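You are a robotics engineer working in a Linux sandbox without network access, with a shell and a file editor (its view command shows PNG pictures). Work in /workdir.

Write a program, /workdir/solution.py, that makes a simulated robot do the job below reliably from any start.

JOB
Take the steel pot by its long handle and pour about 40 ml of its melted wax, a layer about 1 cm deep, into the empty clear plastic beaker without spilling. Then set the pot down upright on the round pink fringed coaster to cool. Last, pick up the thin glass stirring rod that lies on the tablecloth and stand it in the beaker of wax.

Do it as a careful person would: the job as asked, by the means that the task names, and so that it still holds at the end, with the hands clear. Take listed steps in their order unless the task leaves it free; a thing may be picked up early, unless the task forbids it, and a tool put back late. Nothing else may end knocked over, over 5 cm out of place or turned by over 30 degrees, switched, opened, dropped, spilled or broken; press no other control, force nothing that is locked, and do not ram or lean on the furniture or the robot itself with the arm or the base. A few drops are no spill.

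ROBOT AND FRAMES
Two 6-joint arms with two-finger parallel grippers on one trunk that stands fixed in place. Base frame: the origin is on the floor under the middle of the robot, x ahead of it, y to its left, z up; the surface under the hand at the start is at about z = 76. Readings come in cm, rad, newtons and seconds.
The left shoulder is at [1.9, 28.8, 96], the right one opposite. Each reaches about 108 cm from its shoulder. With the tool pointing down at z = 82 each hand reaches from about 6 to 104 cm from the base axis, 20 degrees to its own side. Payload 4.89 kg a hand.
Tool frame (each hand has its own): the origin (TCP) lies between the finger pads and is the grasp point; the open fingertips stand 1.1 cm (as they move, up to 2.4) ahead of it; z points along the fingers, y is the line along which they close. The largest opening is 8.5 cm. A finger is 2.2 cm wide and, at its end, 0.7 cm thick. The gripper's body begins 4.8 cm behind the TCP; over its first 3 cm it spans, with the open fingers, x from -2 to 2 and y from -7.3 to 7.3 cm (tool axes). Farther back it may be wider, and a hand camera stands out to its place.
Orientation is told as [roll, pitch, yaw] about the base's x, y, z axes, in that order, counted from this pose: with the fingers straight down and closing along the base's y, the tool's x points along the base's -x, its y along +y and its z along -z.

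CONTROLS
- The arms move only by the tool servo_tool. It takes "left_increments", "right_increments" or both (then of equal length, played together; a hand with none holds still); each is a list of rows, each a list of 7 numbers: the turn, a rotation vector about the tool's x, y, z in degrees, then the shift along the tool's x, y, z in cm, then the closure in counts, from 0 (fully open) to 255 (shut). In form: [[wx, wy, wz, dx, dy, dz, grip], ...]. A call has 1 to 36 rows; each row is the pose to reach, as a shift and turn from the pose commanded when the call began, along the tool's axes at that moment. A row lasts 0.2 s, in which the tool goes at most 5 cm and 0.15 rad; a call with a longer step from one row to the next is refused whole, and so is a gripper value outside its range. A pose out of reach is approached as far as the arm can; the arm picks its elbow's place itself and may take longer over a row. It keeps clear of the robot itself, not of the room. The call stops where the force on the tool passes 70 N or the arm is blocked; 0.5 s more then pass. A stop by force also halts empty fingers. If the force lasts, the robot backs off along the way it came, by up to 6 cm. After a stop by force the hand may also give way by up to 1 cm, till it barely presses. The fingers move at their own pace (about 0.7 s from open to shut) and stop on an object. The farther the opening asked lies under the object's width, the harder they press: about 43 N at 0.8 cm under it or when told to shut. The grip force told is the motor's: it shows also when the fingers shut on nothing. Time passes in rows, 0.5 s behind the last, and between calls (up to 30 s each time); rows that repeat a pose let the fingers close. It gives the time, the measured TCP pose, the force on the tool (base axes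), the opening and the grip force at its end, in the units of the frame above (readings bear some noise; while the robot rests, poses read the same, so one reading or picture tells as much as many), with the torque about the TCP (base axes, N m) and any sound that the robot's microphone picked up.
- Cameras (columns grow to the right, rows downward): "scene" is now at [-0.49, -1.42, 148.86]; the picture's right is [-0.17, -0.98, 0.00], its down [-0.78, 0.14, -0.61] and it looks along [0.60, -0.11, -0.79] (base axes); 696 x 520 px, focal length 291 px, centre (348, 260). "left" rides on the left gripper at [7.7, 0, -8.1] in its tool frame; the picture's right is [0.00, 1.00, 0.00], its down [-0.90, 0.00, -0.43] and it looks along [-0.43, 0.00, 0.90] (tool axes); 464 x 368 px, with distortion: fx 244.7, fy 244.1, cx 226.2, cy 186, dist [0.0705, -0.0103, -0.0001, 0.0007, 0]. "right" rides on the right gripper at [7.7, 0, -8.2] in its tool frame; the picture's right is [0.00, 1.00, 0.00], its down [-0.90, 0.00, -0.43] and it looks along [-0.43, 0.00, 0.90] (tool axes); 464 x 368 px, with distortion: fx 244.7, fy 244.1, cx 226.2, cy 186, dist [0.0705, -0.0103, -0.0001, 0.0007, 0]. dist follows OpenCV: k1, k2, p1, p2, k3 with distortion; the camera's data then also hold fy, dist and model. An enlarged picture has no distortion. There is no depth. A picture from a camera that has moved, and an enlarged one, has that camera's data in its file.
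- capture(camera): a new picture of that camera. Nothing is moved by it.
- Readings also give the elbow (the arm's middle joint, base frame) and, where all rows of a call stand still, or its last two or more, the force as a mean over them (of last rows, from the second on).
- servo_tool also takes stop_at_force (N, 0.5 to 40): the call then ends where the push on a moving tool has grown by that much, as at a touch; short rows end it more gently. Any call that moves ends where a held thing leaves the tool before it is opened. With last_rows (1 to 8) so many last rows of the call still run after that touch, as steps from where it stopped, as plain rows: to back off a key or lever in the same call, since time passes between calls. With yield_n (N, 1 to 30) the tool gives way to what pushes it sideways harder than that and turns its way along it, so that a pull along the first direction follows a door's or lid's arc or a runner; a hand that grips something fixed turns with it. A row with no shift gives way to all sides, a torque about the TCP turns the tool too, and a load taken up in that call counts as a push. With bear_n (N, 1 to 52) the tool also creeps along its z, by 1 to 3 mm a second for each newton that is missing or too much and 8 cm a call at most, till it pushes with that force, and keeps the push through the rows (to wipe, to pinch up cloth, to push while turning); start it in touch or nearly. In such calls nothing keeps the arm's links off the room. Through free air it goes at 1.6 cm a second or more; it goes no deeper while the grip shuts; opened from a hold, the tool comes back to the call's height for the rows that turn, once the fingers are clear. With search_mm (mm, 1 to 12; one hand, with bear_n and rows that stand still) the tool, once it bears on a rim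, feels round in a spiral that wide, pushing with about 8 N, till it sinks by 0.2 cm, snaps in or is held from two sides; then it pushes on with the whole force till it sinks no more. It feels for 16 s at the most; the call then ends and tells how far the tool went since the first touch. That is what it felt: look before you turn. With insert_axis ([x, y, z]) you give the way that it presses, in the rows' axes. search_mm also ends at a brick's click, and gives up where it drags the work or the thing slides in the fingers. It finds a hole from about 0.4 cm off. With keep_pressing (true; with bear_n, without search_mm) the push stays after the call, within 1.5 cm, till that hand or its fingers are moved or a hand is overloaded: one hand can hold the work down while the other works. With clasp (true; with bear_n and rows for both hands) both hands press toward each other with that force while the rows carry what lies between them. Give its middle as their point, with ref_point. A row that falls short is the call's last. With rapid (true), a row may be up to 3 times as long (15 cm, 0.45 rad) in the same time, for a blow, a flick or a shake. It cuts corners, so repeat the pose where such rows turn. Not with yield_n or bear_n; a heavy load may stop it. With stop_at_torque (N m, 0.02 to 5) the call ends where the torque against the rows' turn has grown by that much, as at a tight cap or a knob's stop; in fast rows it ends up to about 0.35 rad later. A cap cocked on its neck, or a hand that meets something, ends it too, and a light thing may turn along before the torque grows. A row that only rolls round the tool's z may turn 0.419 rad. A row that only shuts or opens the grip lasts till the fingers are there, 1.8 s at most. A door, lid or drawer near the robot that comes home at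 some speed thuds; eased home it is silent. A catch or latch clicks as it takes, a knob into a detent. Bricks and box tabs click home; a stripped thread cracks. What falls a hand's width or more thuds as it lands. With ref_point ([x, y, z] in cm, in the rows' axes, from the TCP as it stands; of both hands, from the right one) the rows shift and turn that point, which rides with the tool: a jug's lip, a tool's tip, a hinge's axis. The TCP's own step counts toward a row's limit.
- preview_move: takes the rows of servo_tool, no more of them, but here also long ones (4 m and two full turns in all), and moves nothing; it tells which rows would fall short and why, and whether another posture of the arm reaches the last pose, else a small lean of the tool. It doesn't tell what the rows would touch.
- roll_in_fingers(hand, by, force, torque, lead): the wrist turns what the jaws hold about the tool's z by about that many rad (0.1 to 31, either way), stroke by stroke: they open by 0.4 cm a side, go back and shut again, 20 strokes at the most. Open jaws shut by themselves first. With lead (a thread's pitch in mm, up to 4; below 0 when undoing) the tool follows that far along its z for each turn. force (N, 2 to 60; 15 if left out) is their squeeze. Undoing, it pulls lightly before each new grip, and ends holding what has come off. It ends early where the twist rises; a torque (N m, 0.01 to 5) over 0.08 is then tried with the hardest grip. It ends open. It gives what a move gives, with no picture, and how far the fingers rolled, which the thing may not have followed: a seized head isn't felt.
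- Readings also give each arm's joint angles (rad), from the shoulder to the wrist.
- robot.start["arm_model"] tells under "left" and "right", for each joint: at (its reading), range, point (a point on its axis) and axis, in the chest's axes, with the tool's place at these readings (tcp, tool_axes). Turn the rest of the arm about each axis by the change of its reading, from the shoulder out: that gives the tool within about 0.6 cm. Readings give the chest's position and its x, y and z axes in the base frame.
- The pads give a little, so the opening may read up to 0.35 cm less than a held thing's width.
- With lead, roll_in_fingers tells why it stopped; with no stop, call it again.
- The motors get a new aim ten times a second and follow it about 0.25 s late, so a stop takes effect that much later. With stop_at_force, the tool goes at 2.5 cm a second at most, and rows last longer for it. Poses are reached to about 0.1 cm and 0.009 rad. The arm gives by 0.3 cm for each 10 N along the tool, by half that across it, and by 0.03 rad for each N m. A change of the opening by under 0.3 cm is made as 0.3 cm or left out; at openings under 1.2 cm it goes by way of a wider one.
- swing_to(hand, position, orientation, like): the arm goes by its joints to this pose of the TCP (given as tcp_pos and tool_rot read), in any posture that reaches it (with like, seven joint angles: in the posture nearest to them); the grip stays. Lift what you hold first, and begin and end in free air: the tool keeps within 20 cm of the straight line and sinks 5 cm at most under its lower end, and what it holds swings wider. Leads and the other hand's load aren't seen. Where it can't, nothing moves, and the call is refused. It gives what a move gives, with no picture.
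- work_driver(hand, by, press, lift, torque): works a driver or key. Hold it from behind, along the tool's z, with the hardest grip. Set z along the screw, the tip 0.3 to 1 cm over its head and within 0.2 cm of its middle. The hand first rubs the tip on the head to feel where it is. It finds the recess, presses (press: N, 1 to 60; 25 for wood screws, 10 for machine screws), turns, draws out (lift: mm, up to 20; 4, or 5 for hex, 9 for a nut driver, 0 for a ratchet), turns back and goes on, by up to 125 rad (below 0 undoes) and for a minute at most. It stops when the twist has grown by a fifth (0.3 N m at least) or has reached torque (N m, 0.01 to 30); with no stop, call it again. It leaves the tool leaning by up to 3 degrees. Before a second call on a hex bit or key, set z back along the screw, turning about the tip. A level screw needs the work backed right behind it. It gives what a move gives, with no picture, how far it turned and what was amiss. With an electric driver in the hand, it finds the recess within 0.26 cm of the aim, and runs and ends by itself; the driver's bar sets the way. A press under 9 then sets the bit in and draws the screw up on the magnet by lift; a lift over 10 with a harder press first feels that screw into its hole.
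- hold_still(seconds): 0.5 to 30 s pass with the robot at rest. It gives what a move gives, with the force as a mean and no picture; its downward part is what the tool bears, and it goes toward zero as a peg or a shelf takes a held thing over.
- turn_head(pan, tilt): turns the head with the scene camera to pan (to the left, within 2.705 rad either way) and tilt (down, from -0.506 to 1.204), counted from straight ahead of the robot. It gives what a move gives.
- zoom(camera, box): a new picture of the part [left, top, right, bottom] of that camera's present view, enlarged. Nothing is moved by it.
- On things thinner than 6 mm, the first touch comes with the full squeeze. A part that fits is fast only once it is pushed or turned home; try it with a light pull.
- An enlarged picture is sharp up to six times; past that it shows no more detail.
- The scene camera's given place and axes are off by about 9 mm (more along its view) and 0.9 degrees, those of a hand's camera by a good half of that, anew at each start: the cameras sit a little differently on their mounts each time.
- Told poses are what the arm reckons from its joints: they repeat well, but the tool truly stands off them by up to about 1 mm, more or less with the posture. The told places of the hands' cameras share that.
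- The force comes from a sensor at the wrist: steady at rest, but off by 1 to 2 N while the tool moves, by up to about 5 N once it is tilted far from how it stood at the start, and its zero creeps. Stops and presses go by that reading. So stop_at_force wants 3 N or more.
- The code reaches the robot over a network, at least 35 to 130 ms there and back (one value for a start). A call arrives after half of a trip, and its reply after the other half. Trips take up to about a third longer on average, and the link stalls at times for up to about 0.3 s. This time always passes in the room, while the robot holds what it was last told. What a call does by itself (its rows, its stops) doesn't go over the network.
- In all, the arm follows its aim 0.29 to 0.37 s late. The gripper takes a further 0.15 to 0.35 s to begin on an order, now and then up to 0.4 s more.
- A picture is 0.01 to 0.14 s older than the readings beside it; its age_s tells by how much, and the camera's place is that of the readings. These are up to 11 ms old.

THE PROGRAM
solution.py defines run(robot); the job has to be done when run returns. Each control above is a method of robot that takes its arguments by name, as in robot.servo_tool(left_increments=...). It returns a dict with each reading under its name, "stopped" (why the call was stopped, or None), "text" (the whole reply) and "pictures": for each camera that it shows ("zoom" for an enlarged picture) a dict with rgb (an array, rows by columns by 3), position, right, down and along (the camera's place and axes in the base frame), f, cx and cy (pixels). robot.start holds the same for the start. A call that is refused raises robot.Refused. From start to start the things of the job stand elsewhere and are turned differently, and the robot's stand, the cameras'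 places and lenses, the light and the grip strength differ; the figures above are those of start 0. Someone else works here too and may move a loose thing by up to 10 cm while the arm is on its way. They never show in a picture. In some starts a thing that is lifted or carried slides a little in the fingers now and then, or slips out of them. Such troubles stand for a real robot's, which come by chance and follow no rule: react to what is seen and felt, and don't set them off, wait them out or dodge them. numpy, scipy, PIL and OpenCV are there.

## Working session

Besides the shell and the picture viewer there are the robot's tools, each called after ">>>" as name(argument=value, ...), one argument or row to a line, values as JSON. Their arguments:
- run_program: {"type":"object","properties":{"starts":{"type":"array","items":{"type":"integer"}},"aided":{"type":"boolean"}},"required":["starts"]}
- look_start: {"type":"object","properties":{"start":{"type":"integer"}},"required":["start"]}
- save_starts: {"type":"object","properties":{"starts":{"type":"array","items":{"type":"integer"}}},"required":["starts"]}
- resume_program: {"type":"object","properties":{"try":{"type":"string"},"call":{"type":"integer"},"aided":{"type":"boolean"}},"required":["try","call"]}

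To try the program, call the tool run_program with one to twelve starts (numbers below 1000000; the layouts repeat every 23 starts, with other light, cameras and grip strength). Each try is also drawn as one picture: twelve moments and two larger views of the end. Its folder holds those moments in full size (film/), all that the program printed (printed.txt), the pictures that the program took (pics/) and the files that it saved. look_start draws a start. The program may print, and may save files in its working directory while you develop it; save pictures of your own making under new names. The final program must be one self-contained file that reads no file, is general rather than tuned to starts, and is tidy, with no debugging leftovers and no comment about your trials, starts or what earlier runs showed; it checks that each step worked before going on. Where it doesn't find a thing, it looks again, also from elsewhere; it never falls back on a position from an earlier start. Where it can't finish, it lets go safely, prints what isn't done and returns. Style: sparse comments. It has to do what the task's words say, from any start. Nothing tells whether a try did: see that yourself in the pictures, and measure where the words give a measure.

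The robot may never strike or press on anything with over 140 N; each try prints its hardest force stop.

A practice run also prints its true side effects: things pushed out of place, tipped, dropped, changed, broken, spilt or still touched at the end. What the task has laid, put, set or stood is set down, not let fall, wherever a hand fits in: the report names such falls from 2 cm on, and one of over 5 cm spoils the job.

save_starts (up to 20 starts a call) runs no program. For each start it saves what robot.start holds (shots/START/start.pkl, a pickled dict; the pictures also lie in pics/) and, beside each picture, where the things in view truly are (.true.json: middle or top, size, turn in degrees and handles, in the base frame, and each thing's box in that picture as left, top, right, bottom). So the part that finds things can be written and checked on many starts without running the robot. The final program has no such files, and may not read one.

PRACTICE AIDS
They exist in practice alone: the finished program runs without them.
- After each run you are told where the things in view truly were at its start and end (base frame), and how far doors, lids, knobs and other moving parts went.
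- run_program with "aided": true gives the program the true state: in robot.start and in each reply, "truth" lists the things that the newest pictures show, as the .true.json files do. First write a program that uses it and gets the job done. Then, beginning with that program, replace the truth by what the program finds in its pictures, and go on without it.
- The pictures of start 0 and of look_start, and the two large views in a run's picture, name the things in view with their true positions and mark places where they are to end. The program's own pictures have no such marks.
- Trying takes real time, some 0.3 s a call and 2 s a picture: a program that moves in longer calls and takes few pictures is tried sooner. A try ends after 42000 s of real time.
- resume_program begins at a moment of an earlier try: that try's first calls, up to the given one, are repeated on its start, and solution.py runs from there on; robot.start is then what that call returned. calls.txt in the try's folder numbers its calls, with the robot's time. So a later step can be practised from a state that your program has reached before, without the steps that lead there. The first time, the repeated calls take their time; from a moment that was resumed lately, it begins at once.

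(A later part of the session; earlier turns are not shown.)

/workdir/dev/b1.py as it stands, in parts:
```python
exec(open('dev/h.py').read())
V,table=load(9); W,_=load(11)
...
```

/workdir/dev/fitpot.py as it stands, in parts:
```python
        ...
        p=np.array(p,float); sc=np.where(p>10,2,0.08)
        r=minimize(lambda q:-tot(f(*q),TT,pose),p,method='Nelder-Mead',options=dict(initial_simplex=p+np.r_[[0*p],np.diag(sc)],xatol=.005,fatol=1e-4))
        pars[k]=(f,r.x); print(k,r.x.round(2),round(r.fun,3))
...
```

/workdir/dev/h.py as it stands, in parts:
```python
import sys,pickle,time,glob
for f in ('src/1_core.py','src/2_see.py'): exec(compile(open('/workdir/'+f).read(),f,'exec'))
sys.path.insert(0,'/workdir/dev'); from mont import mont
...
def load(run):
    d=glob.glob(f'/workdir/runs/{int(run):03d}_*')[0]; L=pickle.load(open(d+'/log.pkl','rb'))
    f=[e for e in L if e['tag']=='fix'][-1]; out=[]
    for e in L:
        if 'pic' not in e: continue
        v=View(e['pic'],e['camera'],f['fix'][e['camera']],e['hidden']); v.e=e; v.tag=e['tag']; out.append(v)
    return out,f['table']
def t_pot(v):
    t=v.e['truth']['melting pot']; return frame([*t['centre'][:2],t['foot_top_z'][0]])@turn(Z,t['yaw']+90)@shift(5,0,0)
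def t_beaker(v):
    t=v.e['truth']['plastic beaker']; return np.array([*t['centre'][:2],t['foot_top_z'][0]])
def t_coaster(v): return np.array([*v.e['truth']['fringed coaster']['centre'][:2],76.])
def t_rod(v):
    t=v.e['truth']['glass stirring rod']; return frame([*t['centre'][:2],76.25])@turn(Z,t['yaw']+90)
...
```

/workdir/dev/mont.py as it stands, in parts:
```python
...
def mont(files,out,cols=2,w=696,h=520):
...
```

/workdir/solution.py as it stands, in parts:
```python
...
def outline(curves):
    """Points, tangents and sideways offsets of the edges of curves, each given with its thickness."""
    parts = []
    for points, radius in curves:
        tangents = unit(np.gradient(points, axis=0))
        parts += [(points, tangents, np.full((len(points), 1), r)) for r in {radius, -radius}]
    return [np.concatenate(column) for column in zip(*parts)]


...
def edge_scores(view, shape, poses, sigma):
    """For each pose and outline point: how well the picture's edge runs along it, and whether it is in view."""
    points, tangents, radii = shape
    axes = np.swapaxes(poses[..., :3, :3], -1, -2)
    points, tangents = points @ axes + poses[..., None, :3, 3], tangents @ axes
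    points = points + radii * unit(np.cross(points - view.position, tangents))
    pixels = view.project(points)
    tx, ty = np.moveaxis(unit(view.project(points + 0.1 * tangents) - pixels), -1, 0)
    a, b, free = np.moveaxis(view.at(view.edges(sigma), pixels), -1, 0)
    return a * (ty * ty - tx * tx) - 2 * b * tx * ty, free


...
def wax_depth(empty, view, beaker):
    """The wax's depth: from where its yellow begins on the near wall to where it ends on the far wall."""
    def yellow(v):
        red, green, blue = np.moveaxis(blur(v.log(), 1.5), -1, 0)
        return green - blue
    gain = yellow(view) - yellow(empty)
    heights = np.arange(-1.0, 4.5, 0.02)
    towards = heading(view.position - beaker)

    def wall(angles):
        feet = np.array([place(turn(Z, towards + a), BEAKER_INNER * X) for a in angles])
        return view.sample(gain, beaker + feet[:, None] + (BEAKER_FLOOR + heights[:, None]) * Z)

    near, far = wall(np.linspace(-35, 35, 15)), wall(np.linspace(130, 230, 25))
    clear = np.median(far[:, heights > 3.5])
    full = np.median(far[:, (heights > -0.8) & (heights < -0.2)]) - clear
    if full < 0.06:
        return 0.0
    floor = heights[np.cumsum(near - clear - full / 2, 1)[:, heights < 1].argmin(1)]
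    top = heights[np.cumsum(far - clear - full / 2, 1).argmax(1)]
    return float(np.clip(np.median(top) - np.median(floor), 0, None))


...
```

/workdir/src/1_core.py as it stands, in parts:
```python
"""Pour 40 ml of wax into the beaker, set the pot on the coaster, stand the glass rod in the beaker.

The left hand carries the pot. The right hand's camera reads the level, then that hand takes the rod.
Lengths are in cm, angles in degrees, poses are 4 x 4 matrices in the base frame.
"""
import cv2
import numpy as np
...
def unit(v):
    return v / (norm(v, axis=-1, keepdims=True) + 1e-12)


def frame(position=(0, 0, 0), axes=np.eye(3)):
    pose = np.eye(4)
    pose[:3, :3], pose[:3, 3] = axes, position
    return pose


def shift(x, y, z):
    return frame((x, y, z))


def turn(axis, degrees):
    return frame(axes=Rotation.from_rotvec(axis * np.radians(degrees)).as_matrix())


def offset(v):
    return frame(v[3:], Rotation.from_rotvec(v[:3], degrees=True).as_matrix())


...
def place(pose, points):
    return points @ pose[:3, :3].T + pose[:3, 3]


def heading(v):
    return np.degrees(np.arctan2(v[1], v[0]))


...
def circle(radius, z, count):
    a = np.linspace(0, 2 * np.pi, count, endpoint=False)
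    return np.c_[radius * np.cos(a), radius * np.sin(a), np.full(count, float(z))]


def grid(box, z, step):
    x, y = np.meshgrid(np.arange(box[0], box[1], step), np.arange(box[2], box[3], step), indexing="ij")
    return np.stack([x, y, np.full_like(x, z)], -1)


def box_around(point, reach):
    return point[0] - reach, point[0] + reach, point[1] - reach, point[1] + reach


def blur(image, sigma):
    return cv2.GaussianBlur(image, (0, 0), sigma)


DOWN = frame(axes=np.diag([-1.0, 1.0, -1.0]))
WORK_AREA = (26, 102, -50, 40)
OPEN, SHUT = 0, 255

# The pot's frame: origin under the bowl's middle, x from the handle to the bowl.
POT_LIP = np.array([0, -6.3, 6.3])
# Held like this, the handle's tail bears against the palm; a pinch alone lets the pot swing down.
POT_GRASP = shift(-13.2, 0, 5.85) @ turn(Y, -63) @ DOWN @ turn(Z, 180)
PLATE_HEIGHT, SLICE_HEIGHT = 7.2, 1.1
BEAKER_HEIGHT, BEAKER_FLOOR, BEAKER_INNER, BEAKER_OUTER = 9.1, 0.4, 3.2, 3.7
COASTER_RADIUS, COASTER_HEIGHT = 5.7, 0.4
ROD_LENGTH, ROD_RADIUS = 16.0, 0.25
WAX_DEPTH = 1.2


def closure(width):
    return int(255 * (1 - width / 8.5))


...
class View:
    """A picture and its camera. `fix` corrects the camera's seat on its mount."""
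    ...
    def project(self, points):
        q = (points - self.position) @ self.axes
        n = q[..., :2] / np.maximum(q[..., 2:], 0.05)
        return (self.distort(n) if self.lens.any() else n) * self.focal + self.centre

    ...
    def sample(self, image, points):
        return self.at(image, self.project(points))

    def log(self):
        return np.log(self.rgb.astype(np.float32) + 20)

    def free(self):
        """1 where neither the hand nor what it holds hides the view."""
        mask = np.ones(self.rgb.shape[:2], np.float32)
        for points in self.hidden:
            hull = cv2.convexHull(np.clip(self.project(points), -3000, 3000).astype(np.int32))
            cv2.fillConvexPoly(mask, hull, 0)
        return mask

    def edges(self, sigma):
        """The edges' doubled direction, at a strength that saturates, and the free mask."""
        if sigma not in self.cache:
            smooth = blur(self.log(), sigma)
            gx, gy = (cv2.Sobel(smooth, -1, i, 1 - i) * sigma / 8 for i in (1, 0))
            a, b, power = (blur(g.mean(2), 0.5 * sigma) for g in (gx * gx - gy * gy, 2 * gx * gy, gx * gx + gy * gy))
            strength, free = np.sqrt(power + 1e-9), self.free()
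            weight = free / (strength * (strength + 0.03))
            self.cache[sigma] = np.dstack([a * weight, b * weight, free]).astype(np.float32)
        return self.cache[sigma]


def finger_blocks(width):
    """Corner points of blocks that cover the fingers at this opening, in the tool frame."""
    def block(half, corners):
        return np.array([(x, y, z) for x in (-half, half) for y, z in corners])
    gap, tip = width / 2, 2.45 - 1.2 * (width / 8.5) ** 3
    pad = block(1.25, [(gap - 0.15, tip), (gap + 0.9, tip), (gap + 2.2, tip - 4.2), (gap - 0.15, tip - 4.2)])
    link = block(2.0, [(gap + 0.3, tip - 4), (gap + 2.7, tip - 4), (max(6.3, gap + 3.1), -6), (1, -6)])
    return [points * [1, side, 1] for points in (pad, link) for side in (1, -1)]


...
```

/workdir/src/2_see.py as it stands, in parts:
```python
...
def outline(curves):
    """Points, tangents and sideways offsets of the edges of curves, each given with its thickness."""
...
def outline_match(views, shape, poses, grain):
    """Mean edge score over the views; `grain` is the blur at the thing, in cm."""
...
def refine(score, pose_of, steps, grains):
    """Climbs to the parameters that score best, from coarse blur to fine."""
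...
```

View /workdir/view/m.png

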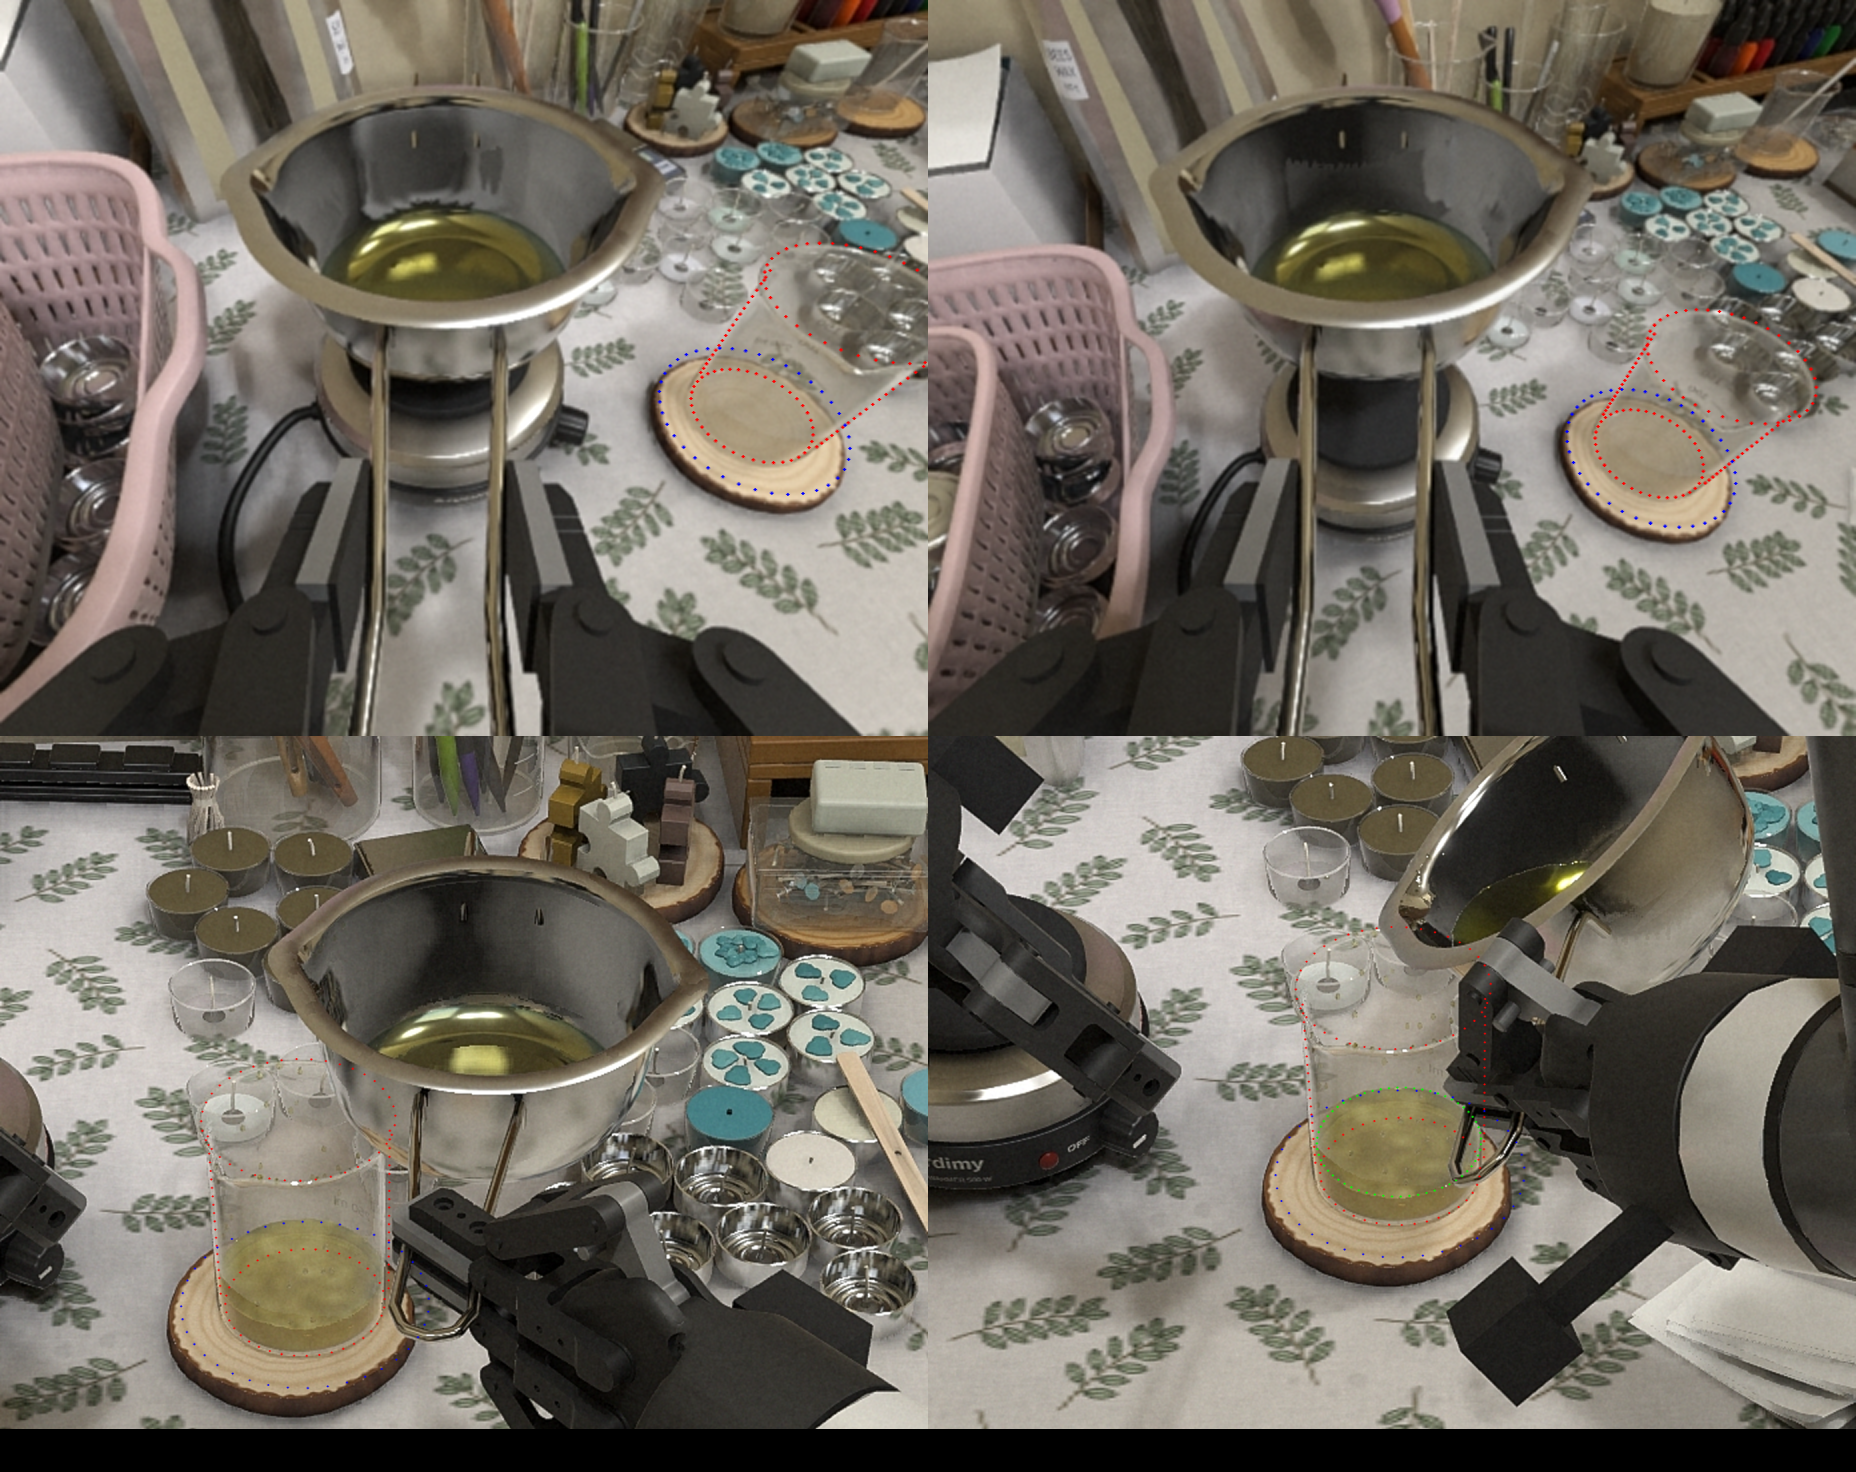

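```bash
cd /workdir; cat > dev/b2.py <<'E'
exec(open('dev/h.py').read())
V,table=load(9); W,_=load(11)
FLOOR=[0.03]
def edges(self, sigma):
    key=(sigma,FLOOR[0])
    if key not in self.cache:
        smooth = blur(self.log(), sigma)
        gx, gy = (cv2.Sobel(smooth, -1, i, 1 - i) * sigma / 8 for i in (1, 0))
        a, b, power = (blur(g.mean(2), 0.5 * sigma) for g in (gx * gx - gy * gy, 2 * gx * gy, gx * gx + gy * gy))
        strength, free = np.sqrt(power + 1e-9), self.free()
        weight = free / (strength * (strength + FLOOR[0]))
        self.cache[key] = np.dstack([a * weight, b * weight, free]).astype(np.float32)
    return self.cache[key]
View.edges=edges
def wall(r0,r1):
    z=np.linspace(.6,8.4,20); p=np.c_[0*z,0*z,z]; r=np.interp(z,[0,9],[r0,r1])[:,None]
    return [np.r_[p,p],np.tile(Z,(40,1)),np.r_[r,-r]]
def shape(r0=3.3,r1=3.35,rim=3.55,h=9.0,base=3.15,zb=0.05):
    return [np.concatenate(c) for c in zip(wall(r0,r1),outline([(circle(rim,h,32),0),(circle(base,zb,20),0)]))]
views=[V[8],V[9],V[22],V[21],V[15],V[16],W[16],W[45],W[47],W[4]]
for fl in (0.03,0.01,0.003):
  FLOOR[0]=fl
  for grain in (0.06,0.12):
    out=[]
    for v in views:
        B=t_beaker(v); g=grid(box_around(B,12),B[2],0.25).reshape(-1,3); P=np.tile(np.eye(4),(len(g),1,1)); P[:,:3,3]=g
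        s=outline_match([v],shape(),P,grain); d=norm(g-B,axis=1)
        out.append(f'{s[d<.6].max():.2f}/{s[d>1.5].max():.2f}({d[s.argmax()]:.1f})')
    print(fl,grain,*out)
FLOOR[0]=0.005
vs=[V[22],V[21],W[45],V[8],V[16],W[16]]
Bs=[refine(lambda p,g:outline_match([v],shape(),p,g),lambda x:frame(t_beaker(v)+np.r_[x,0]),np.ones(2),(0.1,0.05))[0] for v in vs]
print([ (B[:3,3]-t_beaker(vs[0])).round(2).tolist() for B in Bs])
base=dict(r0=3.3,r1=3.35,rim=3.55,h=9.0,base=3.15,zb=0.05)
for k in base:
    print(k,[(round(base[k]+d,2),round(np.mean([outline_match([v],shape(**{**base,k:base[k]+d}),B,0.05) for v,B in zip(vs,Bs)]),3)) for d in (-.3,-.2,-.1,0,.1,.2,.3)])
E
time python3 dev/b2.py | sed 's/np.float64//g'
```

```text
0.03 0.06 0.31/0.20(0.2) 0.32/0.20(0.2) 0.29/0.19(0.2) 0.43/0.32(0.5) 0.20/0.30(5.4) 0.26/0.36(8.2) 0.33/0.23(0.6) 0.39/0.30(0.0) 0.27/0.26(0.2) 0.35/0.28(0.2)
0.03 0.12 0.28/0.19(0.2) 0.28/0.21(0.2) 0.23/0.21(0.2) 0.41/0.35(0.8) 0.20/0.30(5.4) 0.27/0.39(8.2) 0.34/0.25(0.6) 0.39/0.29(0.0) 0.33/0.31(0.2) 0.35/0.28(0.2)
0.01 0.06 0.44/0.28(0.2) 0.44/0.28(0.2) 0.42/0.26(0.2) 0.54/0.42(0.5) 0.32/0.39(3.8) 0.37/0.44(8.4) 0.44/0.31(0.6) 0.50/0.38(0.0) 0.38/0.34(0.2) 0.48/0.39(0.2)
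0.01 0.12 0.38/0.26(0.2) 0.38/0.26(0.2) 0.32/0.26(0.2) 0.53/0.46(0.8) 0.32/0.39(3.8) 0.38/0.47(8.4) 0.44/0.31(0.6) 0.48/0.38(0.0) 0.41/0.39(0.2) 0.48/0.39(0.2)
0.003 0.06 0.52/0.34(0.2) 0.52/0.34(0.2) 0.51/0.30(0.2) 0.60/0.49(0.8) 0.42/0.48(3.8) 0.46/0.50(8.4) 0.50/0.35(0.6) 0.56/0.42(0.0) 0.44/0.39(0.2) 0.57/0.45(0.2)
0.003 0.12 0.45/0.30(0.2) 0.43/0.31(0.2) 0.38/0.31(0.2) 0.59/0.53(0.8) 0.42/0.48(3.8) 0.46/0.51(8.4) 0.50/0.36(0.6) 0.52/0.42(0.0) 0.46/0.43(0.2) 0.57/0.45(0.2)
[[-0.18, 0.1, 0.0], [-0.01, 0.41, 0.0], [0.09, 0.0, 0.0], [-0.23, 0.02, 0.0], [0.04, -0.05, 0.0], [0.14, 0.01, 0.0]]
r0 [(3.0, (0.506)), (3.1, (0.507)), (3.2, (0.512)), (3.3, (0.52)), (3.4, (0.487)), (3.5, (0.431)), (3.6, (0.365))]
r1 [(3.05, (0.498)), (3.15, (0.504)), (3.25, (0.508)), (3.35, (0.52)), (3.45, (0.484)), (3.55, (0.436)), (3.65, (0.386))]
rim [(3.25, (0.424)), (3.35, (0.452)), (3.45, (0.494)), (3.55, (0.52)), (3.65, (0.499)), (3.75, (0.459)), (3.85, (0.438))]
h [(8.7, (0.418)), (8.8, (0.452)), (8.9, (0.496)), (9.0, (0.52)), (9.1, (0.492)), (9.2, (0.45)), (9.3, (0.415))]
base [(2.85, (0.505)), (2.95, (0.518)), (3.05, (0.515)), (3.15, (0.52)), (3.25, (0.528)), (3.35, (0.535)), (3.45, (0.525))]
zb [(-0.25, (0.52)), (-0.15, (0.522)), (-0.05, (0.521)), (0.05, (0.52)), (0.15, (0.525)), (0.25, (0.524)), (0.35, (0.517))]
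real	0m11.638s
user	0m11.057s
sys	0m0.990s
```

```bash
cd /workdir; cat > dev/r1.py <<'E'
exec(open('dev/h.py').read())
V,table=load(9)
pts=grid((25,75,-45,15),76.3,0.1)
ims=[]
for v in (V[6],V[10],V[11]):
    L=v.sample(v.log(),pts)*v.sample(v.free(),pts)[...,None]; g=L.mean(2)
    rgb=v.sample(v.rgb,pts)[...,::-1]
    r,gr,b=np.moveaxis(blur(L,2),-1,0)
    def s(x,k): return cv2.cvtColor(np.clip(128+k*x,0,255).astype(np.uint8),cv2.COLOR_GRAY2BGR)
    ims+=[rgb,s(r,100)*0+s((r-blur(r,4))+0*g,600),s((r+b)/2-gr,1000),s((r+gr)/2-b,400)]
mont(ims,'view/m.png',4,480,400)
r=t_rod(V[6])
for v in (V[6],V[10],V[11],V[12],V[13]):
    al=np.arange(-7,7,.1); ac=np.arange(-.8,.81,.08)
    P=place(r,np.stack(np.broadcast_arrays(al[:,None],ac[None],0.),-1))
    print(v.camera,np.median(v.sample(v.log().mean(2),P),0)-5)
E
python3 dev/r1.py
```

```text
scene [ 0.28  0.27  0.27  0.24  0.19  0.18  0.16  0.14  0.02 -0.15 -0.03 -0.08 -0.04 -0.14  0.01  0.1   0.14  0.2   0.19  0.22  0.2 ]
right [0.36 0.36 0.34 0.33 0.3  0.26 0.25 0.19 0.12 0.12 0.17 0.17 0.1  0.08 0.12 0.18 0.24 0.28 0.31 0.33 0.34]
right [ 0.32  0.32  0.31  0.3   0.28  0.27  0.24  0.16  0.03 -0.02  0.03  0.03 -0.01 -0.03  0.06  0.15  0.21  0.25  0.27  0.29  0.3 ]
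right [0.29 0.28 0.26 0.23 0.22 0.16 0.1  0.04 0.03 0.07 0.15 0.2  0.17 0.06 0.13 0.23 0.27 0.27 0.29 0.29 0.31]
left [ 0.33  0.32  0.3   0.26  0.24  0.24  0.2   0.14  0.08  0.06  0.11  0.13  0.07 -0.01 -0.06 -0.03  0.05  0.15  0.18  0.2   0.21]
```

View /workdir/view/m.png

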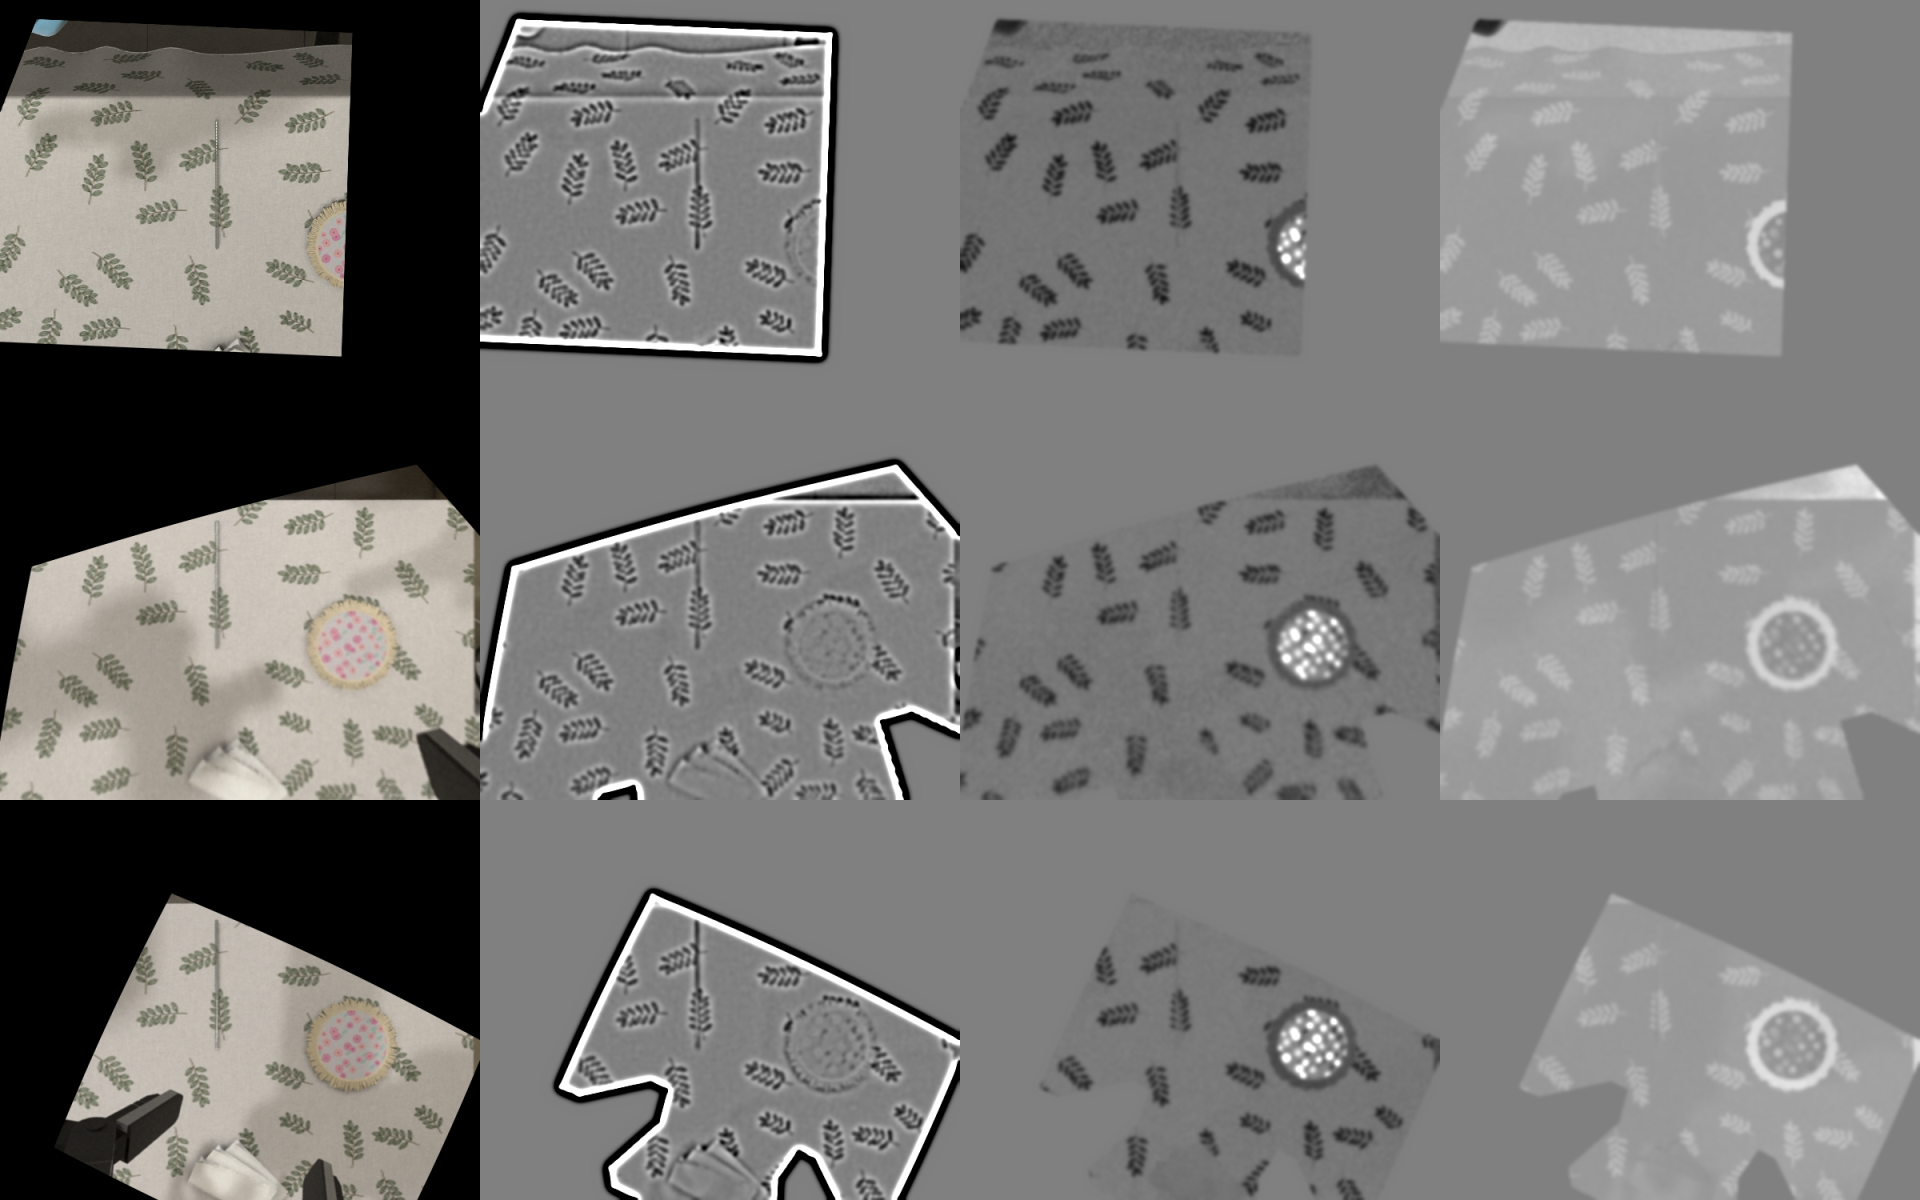

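```bash
cd /workdir; python3 - <<'E'
s=open('src/1_core.py').read()
a=s.index('"""Pour 40 ml'); b=s.index('import cv2')
s='''"""Pour 40 ml of wax into the beaker, set the pot on the coaster, stand the glass rod in the beaker.

The right hand does the work; the left hand's camera and the head's camera watch it.
Lengths are in cm, angles in degrees, poses are 4 x 4 matrices in the base frame.
"""
'''+s[b:]
a=s.index('DOWN = frame'); b=s.index('def closure')
s=s[:a]+'''DOWN = frame(axes=np.diag([-1.0, 1.0, -1.0]))
LEVEL = frame(axes=np.array([Y, Z, X]).T)
WORK_AREA = (26, 102, -46, 38)
OPEN, SHUT = 0, 255

# The pot's frame: origin under the bowl's middle, x from the handle to the bowl.
POT_HANDLE = shift(-12.4, 0, 5.76) @ turn(Y, 3.8)
POT_LIP = np.array([0, 6.3, 6.3])
POT_FOOT = 4.5
PLATE_HEIGHT, SLICE_HEIGHT = 7.2, 1.1
BEAKER_HEIGHT, BEAKER_FLOOR, BEAKER_INNER, BEAKER_OUTER = 9.1, 0.4, 3.2, 3.7
COASTER_HEIGHT = 0.4
ROD_LENGTH, ROD_RADIUS = 16.0, 0.25
WAX_DEPTH = 1.2


'''+s[b:]
s=s.replace('''        for points in self.hidden:
            hull = cv2.convexHull(np.clip(self.project(points), -3000, 3000).astype(np.int32))
            cv2.fillConvexPoly(mask, hull, 0)
''','''        for points in self.hidden:
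            if ((points - self.position) @ self.axes[:, 2]).min() > 0.5:
                hull = cv2.convexHull(np.clip(self.project(points), -20000, 20000).astype(np.int32))
                cv2.fillConvexPoly(mask, hull, 0)
''').replace("1 where neither the hand nor what it holds hides the view.","1 where neither a hand nor the pot hides the view.")
s=s.replace("(strength + 0.03)","(strength + 0.005)")
s=s.replace('''def finger_blocks(width):
    """Corner points of blocks that cover the fingers at this opening, in the tool frame."""''','''def hand_blocks(width):
    """Corner points of blocks that cover the fingers at this opening, the wrist and the camera, in the tool frame."""''')
s=s.replace('''    return [points * [1, side, 1] for points in (pad, link) for side in (1, -1)]
''','''    wrist = np.r_[circle(4.2, -7, 12), circle(4.2, -29, 12)]
    camera = np.r_[circle(2.4, -7, 8), circle(2.4, -12, 8)] + 8 * X
    return [points * [1, side, 1] for points in (pad, link) for side in (1, -1)] + [wrist, camera]
''')
open('src/1_core.py','w').write(s)
E
cat > src/2_see.py <<'E'
# ---------------------------------------------------------------- finding things

def outline(curves):
    """Points, tangents and sideways offsets of the edges of curves, each given with its thickness."""
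    parts = []
    for points, radius in curves:
        tangents = unit(np.gradient(points, axis=0))
        parts += [(points, tangents, np.full((len(points), 1), r)) for r in {radius, -radius}]
    return [np.concatenate(column) for column in zip(*parts)]


def pot_rim(radius, spout, count=72):
    ring = circle(1.0, 0, count)
    from_spout = np.degrees(np.arccos(np.abs(ring[:, 1:2])))
    return ring * (radius + spout * np.exp(-(from_spout / 11.4) ** 1.5)) + 6.1 * Z


def pot_wire(side):
    back = np.arange(7.4, 17.9, 0.5)
    return np.c_[-back, side * np.interp(back, [7, 14, 18], [1.7, 1.1, 1.25]),
                 np.interp(back, [7, 14, 18], [5.35, 5.87, 6.05])]


POT_LOOP = circle(1.12, 6.05, 16)[5:12] - 17.9 * X
POT_RINGS = outline([(circle(7.1, 6.1, 24), 0), (circle(6.1, 6.1, 24), 0)])
POT_OUTLINE = outline([(pot_rim(7.02, 0.76), 0), (pot_rim(6.07, 0.66), 0),
                       (pot_wire(1), 0.18), (pot_wire(-1), 0.18), (POT_LOOP, 0.18)])
POT_BOWL = np.r_[pot_rim(7.05, 0.8, 48), circle(6.3, 5.5, 48), circle(5.8, 3, 48), circle(5.3, 0.8, 48),
                 circle(POT_FOOT, 0, 48)]
POT_WIRES = np.r_[pot_wire(1) + 0.4 * Y, pot_wire(-1) - 0.4 * Y, POT_LOOP - 0.4 * X]
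BEAKER_OUTLINE = outline([(np.linspace(0.6 * Z, 8.4 * Z, 16), 3.3), (circle(3.55, 9.0, 28), 0),
                          (circle(3.3, 0.15, 14), 0)])
# The rod's frame: origin at its middle, x towards the end that goes into the beaker.
ROD_AXIS = np.linspace(-X, X, 33) * ROD_LENGTH / 2
ROD_OUTLINE = outline([(ROD_AXIS, ROD_RADIUS)])


def edge_scores(view, shape, poses, sigma):
    """For each pose and outline point: how well the picture's edge runs along it, and whether it is in view."""
    points, tangents, radii = shape
    axes = np.swapaxes(poses[..., :3, :3], -1, -2)
    points, tangents = points @ axes + poses[..., None, :3, 3], tangents @ axes
    points = points + radii * unit(np.cross(points - view.position, tangents))
    pixels = view.project(points)
    tx, ty = np.moveaxis(unit(view.project(points + 0.1 * tangents) - pixels), -1, 0)
    a, b, free = np.moveaxis(view.at(view.edges(sigma), pixels), -1, 0)
    return a * (ty * ty - tx * tx) - 2 * b * tx * ty, free


def outline_match(views, shape, poses, grain):
    """Mean edge score of each pose over the views; `grain` is the blur at the thing, in cm."""
    poses = poses.reshape(-1, 4, 4)
    total, seen = np.zeros((2, len(poses)))
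    for view in views:
        pixels = grain * view.focal[0] / norm(poses[:, :3, 3].mean(0) - view.position)
        near = np.flatnonzero((np.abs(view.project(poses[:, :3, 3]) / view.size - 0.5) < 0.8).all(1))
        for i in range(0, len(near), 2000):
            part = near[i:i + 2000]
            scores, free = edge_scores(view, shape, poses[part], max(0.8, round(2 * pixels) / 2))
            total[part] += scores.sum(1)
            seen[part] += free.sum(1)
    return total / np.maximum(seen, 0.7 * len(shape[0]))


def refine(views, shape, pose_of, steps, grains, stiffness=0.0):
    """Climbs to the pose that matches best, from coarse blur to fine. Returns it and its score."""
    def cost(v):
        return np.sum(stiffness * v * v) - outline_match(views, shape, pose_of(v * steps), grain)[0]

    x = np.zeros(len(steps))
    for grain in grains:
        simplex = x + np.r_[[np.zeros(len(x))], np.eye(len(x)) * 2 * grain]
        x = minimize(cost, x, method="Nelder-Mead",
                     options=dict(initial_simplex=simplex, xatol=0.2 * grain, fatol=5e-4, maxfev=400)).x
    return pose_of(x * steps), -cost(x)


def best_of(views, shape, poses, grain):
    return poses[outline_match(views, shape, np.array(poses), grain).argmax()]


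def likely_places(views, shape, box, z, step, count):
    points = grid(box, z, step).reshape(-1, 3)
    poses = np.tile(np.eye(4), (len(points), 1, 1))
    poses[:, :3, 3] = points
    scores = outline_match(views, shape, poses, 0.3 * step)
    for _ in range(count):
        best = scores.argmax()
        yield poses[best]
        scores[norm(points - points[best], axis=1) < 1.5] = -1


def fit_standing_pot(views, guess):
    return refine(views, POT_OUTLINE, lambda v: shift(*v[:3]) @ guess @ turn(Z, v[3]), np.array([1, 1, 0.5, 5]),
                  (0.25, 0.12, 0.06), np.array([0, 0, 0.01, 0]))


def find_pot(views, box, table):
    turns = np.array([turn(Z, yaw) for yaw in range(0, 360, 3)])
    guesses = [best_of(views, POT_OUTLINE, spot @ turns, 0.25) for height in (PLATE_HEIGHT, COASTER_HEIGHT)
               for spot in likely_places(views, POT_RINGS, box, table + height, 0.6, 6)]
    guesses.sort(key=lambda pose: -outline_match(views, POT_OUTLINE, pose, 0.2)[0])
    return max((fit_standing_pot(views, guess) for guess in guesses[:4]), key=lambda fit: fit[1])


def fit_held_pot(views, guess):
    """The pot may have slid and turned between the pads; it can hardly leave their plane."""
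    def moved(v):
        return guess @ POT_HANDLE @ offset(v) @ inv(POT_HANDLE)

    slides = [moved([0, 0, yaw, x, y, 0]) for yaw in range(-14, 15, 2)
              for x in np.arange(-1.2, 1.3, 0.4) for y in (-0.6, 0, 0.6)]
    guess = best_of(views, POT_OUTLINE, slides, 0.2)
    return refine(views, POT_OUTLINE, moved, np.array([3, 3, 4, 1, 1, 0.3]), (0.2, 0.1, 0.06),
                  np.array([0.01, 0.01, 0, 0, 0, 0.01]))


def find_beaker(views, box, table):
    fits = [refine(views, BEAKER_OUTLINE, lambda v: shift(*v) @ spot, np.array([1, 1, 0.5]), (0.1, 0.05),
                   np.array([0, 0, 0.05]))
            for height in (SLICE_HEIGHT, 0) for spot in likely_places(views, BEAKER_OUTLINE, box, table + height, 0.35, 4)]
    return max(fits, key=lambda fit: fit[1])


def from_above(views, points):
    """The views' blended log colours at points of a plane, and where any view sees them."""
    total, weight = 0, 1e-6
    for view in views:
        sharpness = view.focal[0] / norm(points - view.position, axis=-1)
        share = (view.sample(cv2.erode(view.free(), np.ones((3, 3))), points) > 0.99) * sharpness ** 2
        total, weight = total + share[..., None] * view.sample(view.log(), points), weight + share
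    return (total / weight[..., None]).astype(np.float32), (weight > 4).astype(np.float32)


def find_coaster(views, box, table):
    """Pink dots inside a straw-coloured ring."""
    step = 0.2
    points = grid(np.array(box) + [-7, 7, -7, 7], table + COASTER_HEIGHT, step)
    colours, seen = from_above(views, points)
    red, green, blue = np.moveaxis(colours, -1, 0)
    pink, straw = (red + blue) / 2 - green, (red + green) / 2 - blue
    radii = norm(grid((-7.2, 7.3, -7.2, 7.3), 0, step), axis=-1)

    def ring(image, inner, outer):
        kernel = ((radii >= inner) & (radii < outer)).astype(np.float32)
        return cv2.filter2D(image, -1, kernel / kernel.sum(), borderType=cv2.BORDER_CONSTANT)

    def mean(image, inner, outer):
        return ring(image * seen, inner, outer) / (ring(seen, inner, outer) + 1e-3)

    fringe = mean(straw, 4.6, 5.4)
    score = np.minimum.reduce([mean(pink, 0, 4.2) - mean(pink, 4.6, 5.4), 0.8 * (fringe - mean(straw, 3.4, 4.2)),
                               0.8 * (fringe - mean(straw, 6, 7))])
    score *= np.clip(np.minimum(ring(seen, 0, 4.2), ring(seen, 4.6, 7)) / 0.5, 0, 1) ** 2
    best = np.unravel_index(score.argmax(), score.shape)
    return frame(points[best]), score[best]


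def find_lying_rod(views, box, table):
    """A faint dark ridge on the cloth, as long as the rod and no longer."""
    step, middle = 0.125, np.array([box[0] + box[1], box[2] + box[3], 2 * (table + ROD_RADIUS)]) / 2
    reach = np.hypot(box[1] - box[0], box[3] - box[2]) / 2 + 10
    square = grid(box_around((0, 0), reach), 0, step)
    colours, seen = from_above(views, middle + square)
    grey = blur(colours.mean(2), 1.2)
    inside = (np.abs(square[..., :2]) < [box[1] - middle[0] + 8, box[3] - middle[1] + 8]).all(-1)
    cloth = np.percentile(grey[(seen > 0) & inside], 75) if (seen * inside).any() else 0
    layers = np.dstack([grey, cv2.erode(seen * (grey > cloth - 1.0), np.ones((11, 11))) * inside]).astype(np.float32)
    length, best = round(ROD_LENGTH / step), (np.eye(4), -1.0)
    for yaw in np.arange(-90, 90, 2):
        spin = cv2.getRotationMatrix2D((reach / step, reach / step), -float(yaw), 1)
        grey, usable = cv2.split(cv2.blur(cv2.warpAffine(layers, spin, layers.shape[:2]), (1, 7)))
        ridge = np.clip(np.minimum(np.roll(grey, 4, 1), np.roll(grey, -4, 1)) - grey, -0.03, 0.08) * usable / 0.08
        score = 1.4 * cv2.blur(ridge, (1, length)) - 0.4 * 1.4 * cv2.blur(ridge, (1, round(1.4 * length)))
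        at = np.unravel_index(score.argmax(), score.shape)
        if score[at] > best[1]:
            best = frame(middle) @ turn(Z, yaw) @ frame(square[at]), score[at]
    pose, score = best
    return refine(views, ROD_OUTLINE, lambda v: pose @ shift(0, v[0], 0) @ turn(Z, v[1]), np.array([0.7, 6]),
                  (0.1, 0.05), 0.05)[0], score


def wax_depth(empty, view, beaker):
    """The wax's depth: from where its yellow begins on the near wall to where it ends on the far wall."""
    def yellow(v):
        red, green, blue = np.moveaxis(blur(v.log(), 1.5), -1, 0)
        return green - blue
    gain = yellow(view) - yellow(empty)
    heights = np.arange(-1.0, 4.5, 0.02)
    towards = heading(view.position - beaker)

    def wall(angles):
        feet = np.array([place(turn(Z, towards + a), BEAKER_INNER * X) for a in angles])
        return view.sample(gain, beaker + feet[:, None] + (BEAKER_FLOOR + heights[:, None]) * Z)

    near, far = wall(np.linspace(-35, 35, 15)), wall(np.linspace(130, 230, 25))
    clear = np.median(far[:, heights > 3.5])
    full = np.median(far[:, (heights > -0.8) & (heights < -0.2)]) - clear
    if full < 0.06:
        return 0.0
    floor = heights[np.cumsum(near - clear - full / 2, 1)[:, heights < 1].argmin(1)]
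    top = heights[np.cumsum(far - clear - full / 2, 1).argmax(1)]
    return float(np.clip(np.median(top) - np.median(floor), 0, None))


E
cat > dev/f1.py <<'E'
exec(open('dev/h.py').read())
V,table=load(9); W,_=load(11)
def rep(name,f,vs,box,tr):
    t=time.process_time(); T,s=f(vs,box,table); print(name,[(v.tag,v.camera[0]) for v in vs][:3],'err',(T[:3,3]-tr[:3,3]).round(2),round(heading((inv(tr)@T)[:3,0]),1),'score',round(float(s),3),'t',round(time.process_time()-t,1))
S=V[6:10]; v=V[9]
P,B,C,R=t_pot(v),frame(t_beaker(v)),frame(t_coaster(v)+.4*Z),t_rod(v)
rep('pot',find_pot,S,WORK_AREA,P); rep('beaker',find_beaker,S,WORK_AREA,B); rep('coaster',find_coaster,S,WORK_AREA,C); rep('rod',find_lying_rod,S,WORK_AREA,R)
print('absent')
rep('pot',find_pot,S,(26,102,-46,0),P); rep('beaker',find_beaker,S,(26,102,-46,-8),B); rep('beaker',find_beaker,S,(26,102,6,38),B); rep('coaster',find_coaster,S,(70,102,-46,38),C); rep('rod',find_lying_rod,S,(26,102,-8,38),R);rep('rod',find_lying_rod,S,(60,102,-46,38),R)
print('local')
for vs in ([W[4]],[W[6]],[W[8],W[9]],[V[15]]): rep('pot',find_pot,vs,box_around(P[:3,3],12),P)
for vs in ([V[22]],[V[21]],[V[21],V[22]],[W[16]],[W[45]],[W[45],W[46]],[W[47]]): rep('beaker',find_beaker,vs,box_around(B[:3,3],12),B)
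for vs in ([V[10]],[V[11]],[W[48]],[W[49]],[W[50]],[W[51]],[W[52]],[W[64]]): rep('coaster',find_coaster,vs,box_around(C[:3,3],12),C)
for vs in ([V[10]],[V[11]],[V[12]],[V[13]],[V[6]]): rep('rod',find_lying_rod,vs,box_around(R[:3,3],12),R)
E
time python3 dev/f1.py
```

```text
pot [('survey', 's'), ('survey', 's'), ('survey', 's')] err [ 0.05  0.2  -0.1 ] 0.0 score 0.803 t 2.1
beaker [('survey', 's'), ('survey', 's'), ('survey', 's')] err [ 1.42  0.09 -1.07] 0.0 score 0.563 t 3.6
coaster [('survey', 's'), ('survey', 's'), ('survey', 's')] err [-0.    0.1  -0.03] 0.0 score 0.1 t 0.2
rod [('survey', 's'), ('survey', 's'), ('survey', 's')] err [-0.01  0.07 -0.03] 0.2 score 0.841 t 2.9
absent
pot [('survey', 's'), ('survey', 's'), ('survey', 's')] err [  0.29 -55.83  -6.82] 153.6 score 0.316 t 0.8
beaker [('survey', 's'), ('survey', 's'), ('survey', 's')] err [-55.52  -7.86  -1.15] 0.0 score 0.449 t 1.5
beaker [('survey', 's'), ('survey', 's'), ('survey', 's')] err [-28.52  32.08  -1.18] 0.0 score 0.446 t 1.3
coaster [('survey', 's'), ('survey', 's'), ('survey', 's')] err [50.2  23.7  -0.03] 0.0 score 0.059 t 0.1
rod [('survey', 's'), ('survey', 's'), ('survey', 's')] err [26.21 53.36 -0.03] 0.6 score 0.615 t 1.9
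rod [('survey', 's'), ('survey', 's'), ('survey', 's')] err [43.47 -6.99 -0.03] 8.7 score 0.771 t 1.9
local
pot [('pre', 'l')] err [ 0.07  0.02 -0.18] 0.9 score 0.735 t 0.3
pot [('at', 'l')] err [ 0.16 -0.1  -0.37] 0.8 score 0.7 t 0.3
pot [('shut', 'l'), ('shut', 's')] err [0.   0.13 0.  ] 0.6 score 0.651 t 0.8
pot [('pot_top', 'l')] err [-0.05  0.2   0.07] 0.3 score 0.794 t 0.4
beaker [('beaker', 's')] err [ 0.06  0.14 -0.05] 0.0 score 0.62 t 0.3
beaker [('beaker', 'r')] err [-0.07  0.22  0.1 ] 0.0 score 0.691 t 0.3
beaker [('beaker', 'r'), ('beaker', 's')] err [-0.11  0.16  0.11] 0.0 score 0.642 t 0.4
beaker [('watch', 'l')] err [ 0.42 -0.31  0.  ] 0.0 score 0.536 t 0.4
beaker [('final', 'l')] err [-0.02 -0.02  0.04] 0.0 score 0.62 t 0.3
beaker [('final', 'l'), ('final', 's')] err [ 0.02 -0.07  0.01] 0.0 score 0.437 t 0.5
beaker [('back', 's')] err [ 1.02  0.16 -1.1 ] 0.0 score 0.517 t 0.3
coaster [('cal', 'r')] err [ 0.    0.2  -0.03] 0.0 score 0.091 t 0.0
coaster [('cal', 'r')] err [ 0.    0.2  -0.03] 0.0 score 0.096 t 0.0
coaster [('coaster', 's')] err [ 0.    0.2  -0.03] 0.0 score 0.104 t 0.0
coaster [('above', 'l')] err [ 0.    0.2  -0.03] 0.0 score 0.088 t 0.0
coaster [('above', 's')] err [ 0.    0.2  -0.03] 0.0 score 0.041 t 0.0
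coaster [('above4', 'l')] err [ 0.    0.2  -0.03] 0.0 score 0.074 t 0.0
coaster [('above4', 's')] err [12.   -1.2  -0.03] 0.0 score 0.028 t 0.0
coaster [('placed', 'l')] err [ 1.8  -8.4  -0.03] 0.0 score 0.025 t 0.0
rod [('cal', 'r')] err [ 0.28  0.26 -0.03] -1.2 score 0.628 t 0.4
rod [('cal', 'r')] err [-0.23  0.21 -0.03] 1.7 score 0.823 t 0.4
rod [('cal', 'r')] err [-2.47 -0.05 -0.03] -2.5 score 0.665 t 0.4
rod [('cal', 'l')] err [ 0.9   0.44 -0.03] -1.5 score 0.492 t 0.3
rod [('survey', 's')] err [-0.1   0.08 -0.03] 0.1 score 0.867 t 0.4
real	0m21.307s
user	0m22.123s
sys	0m1.328s
```

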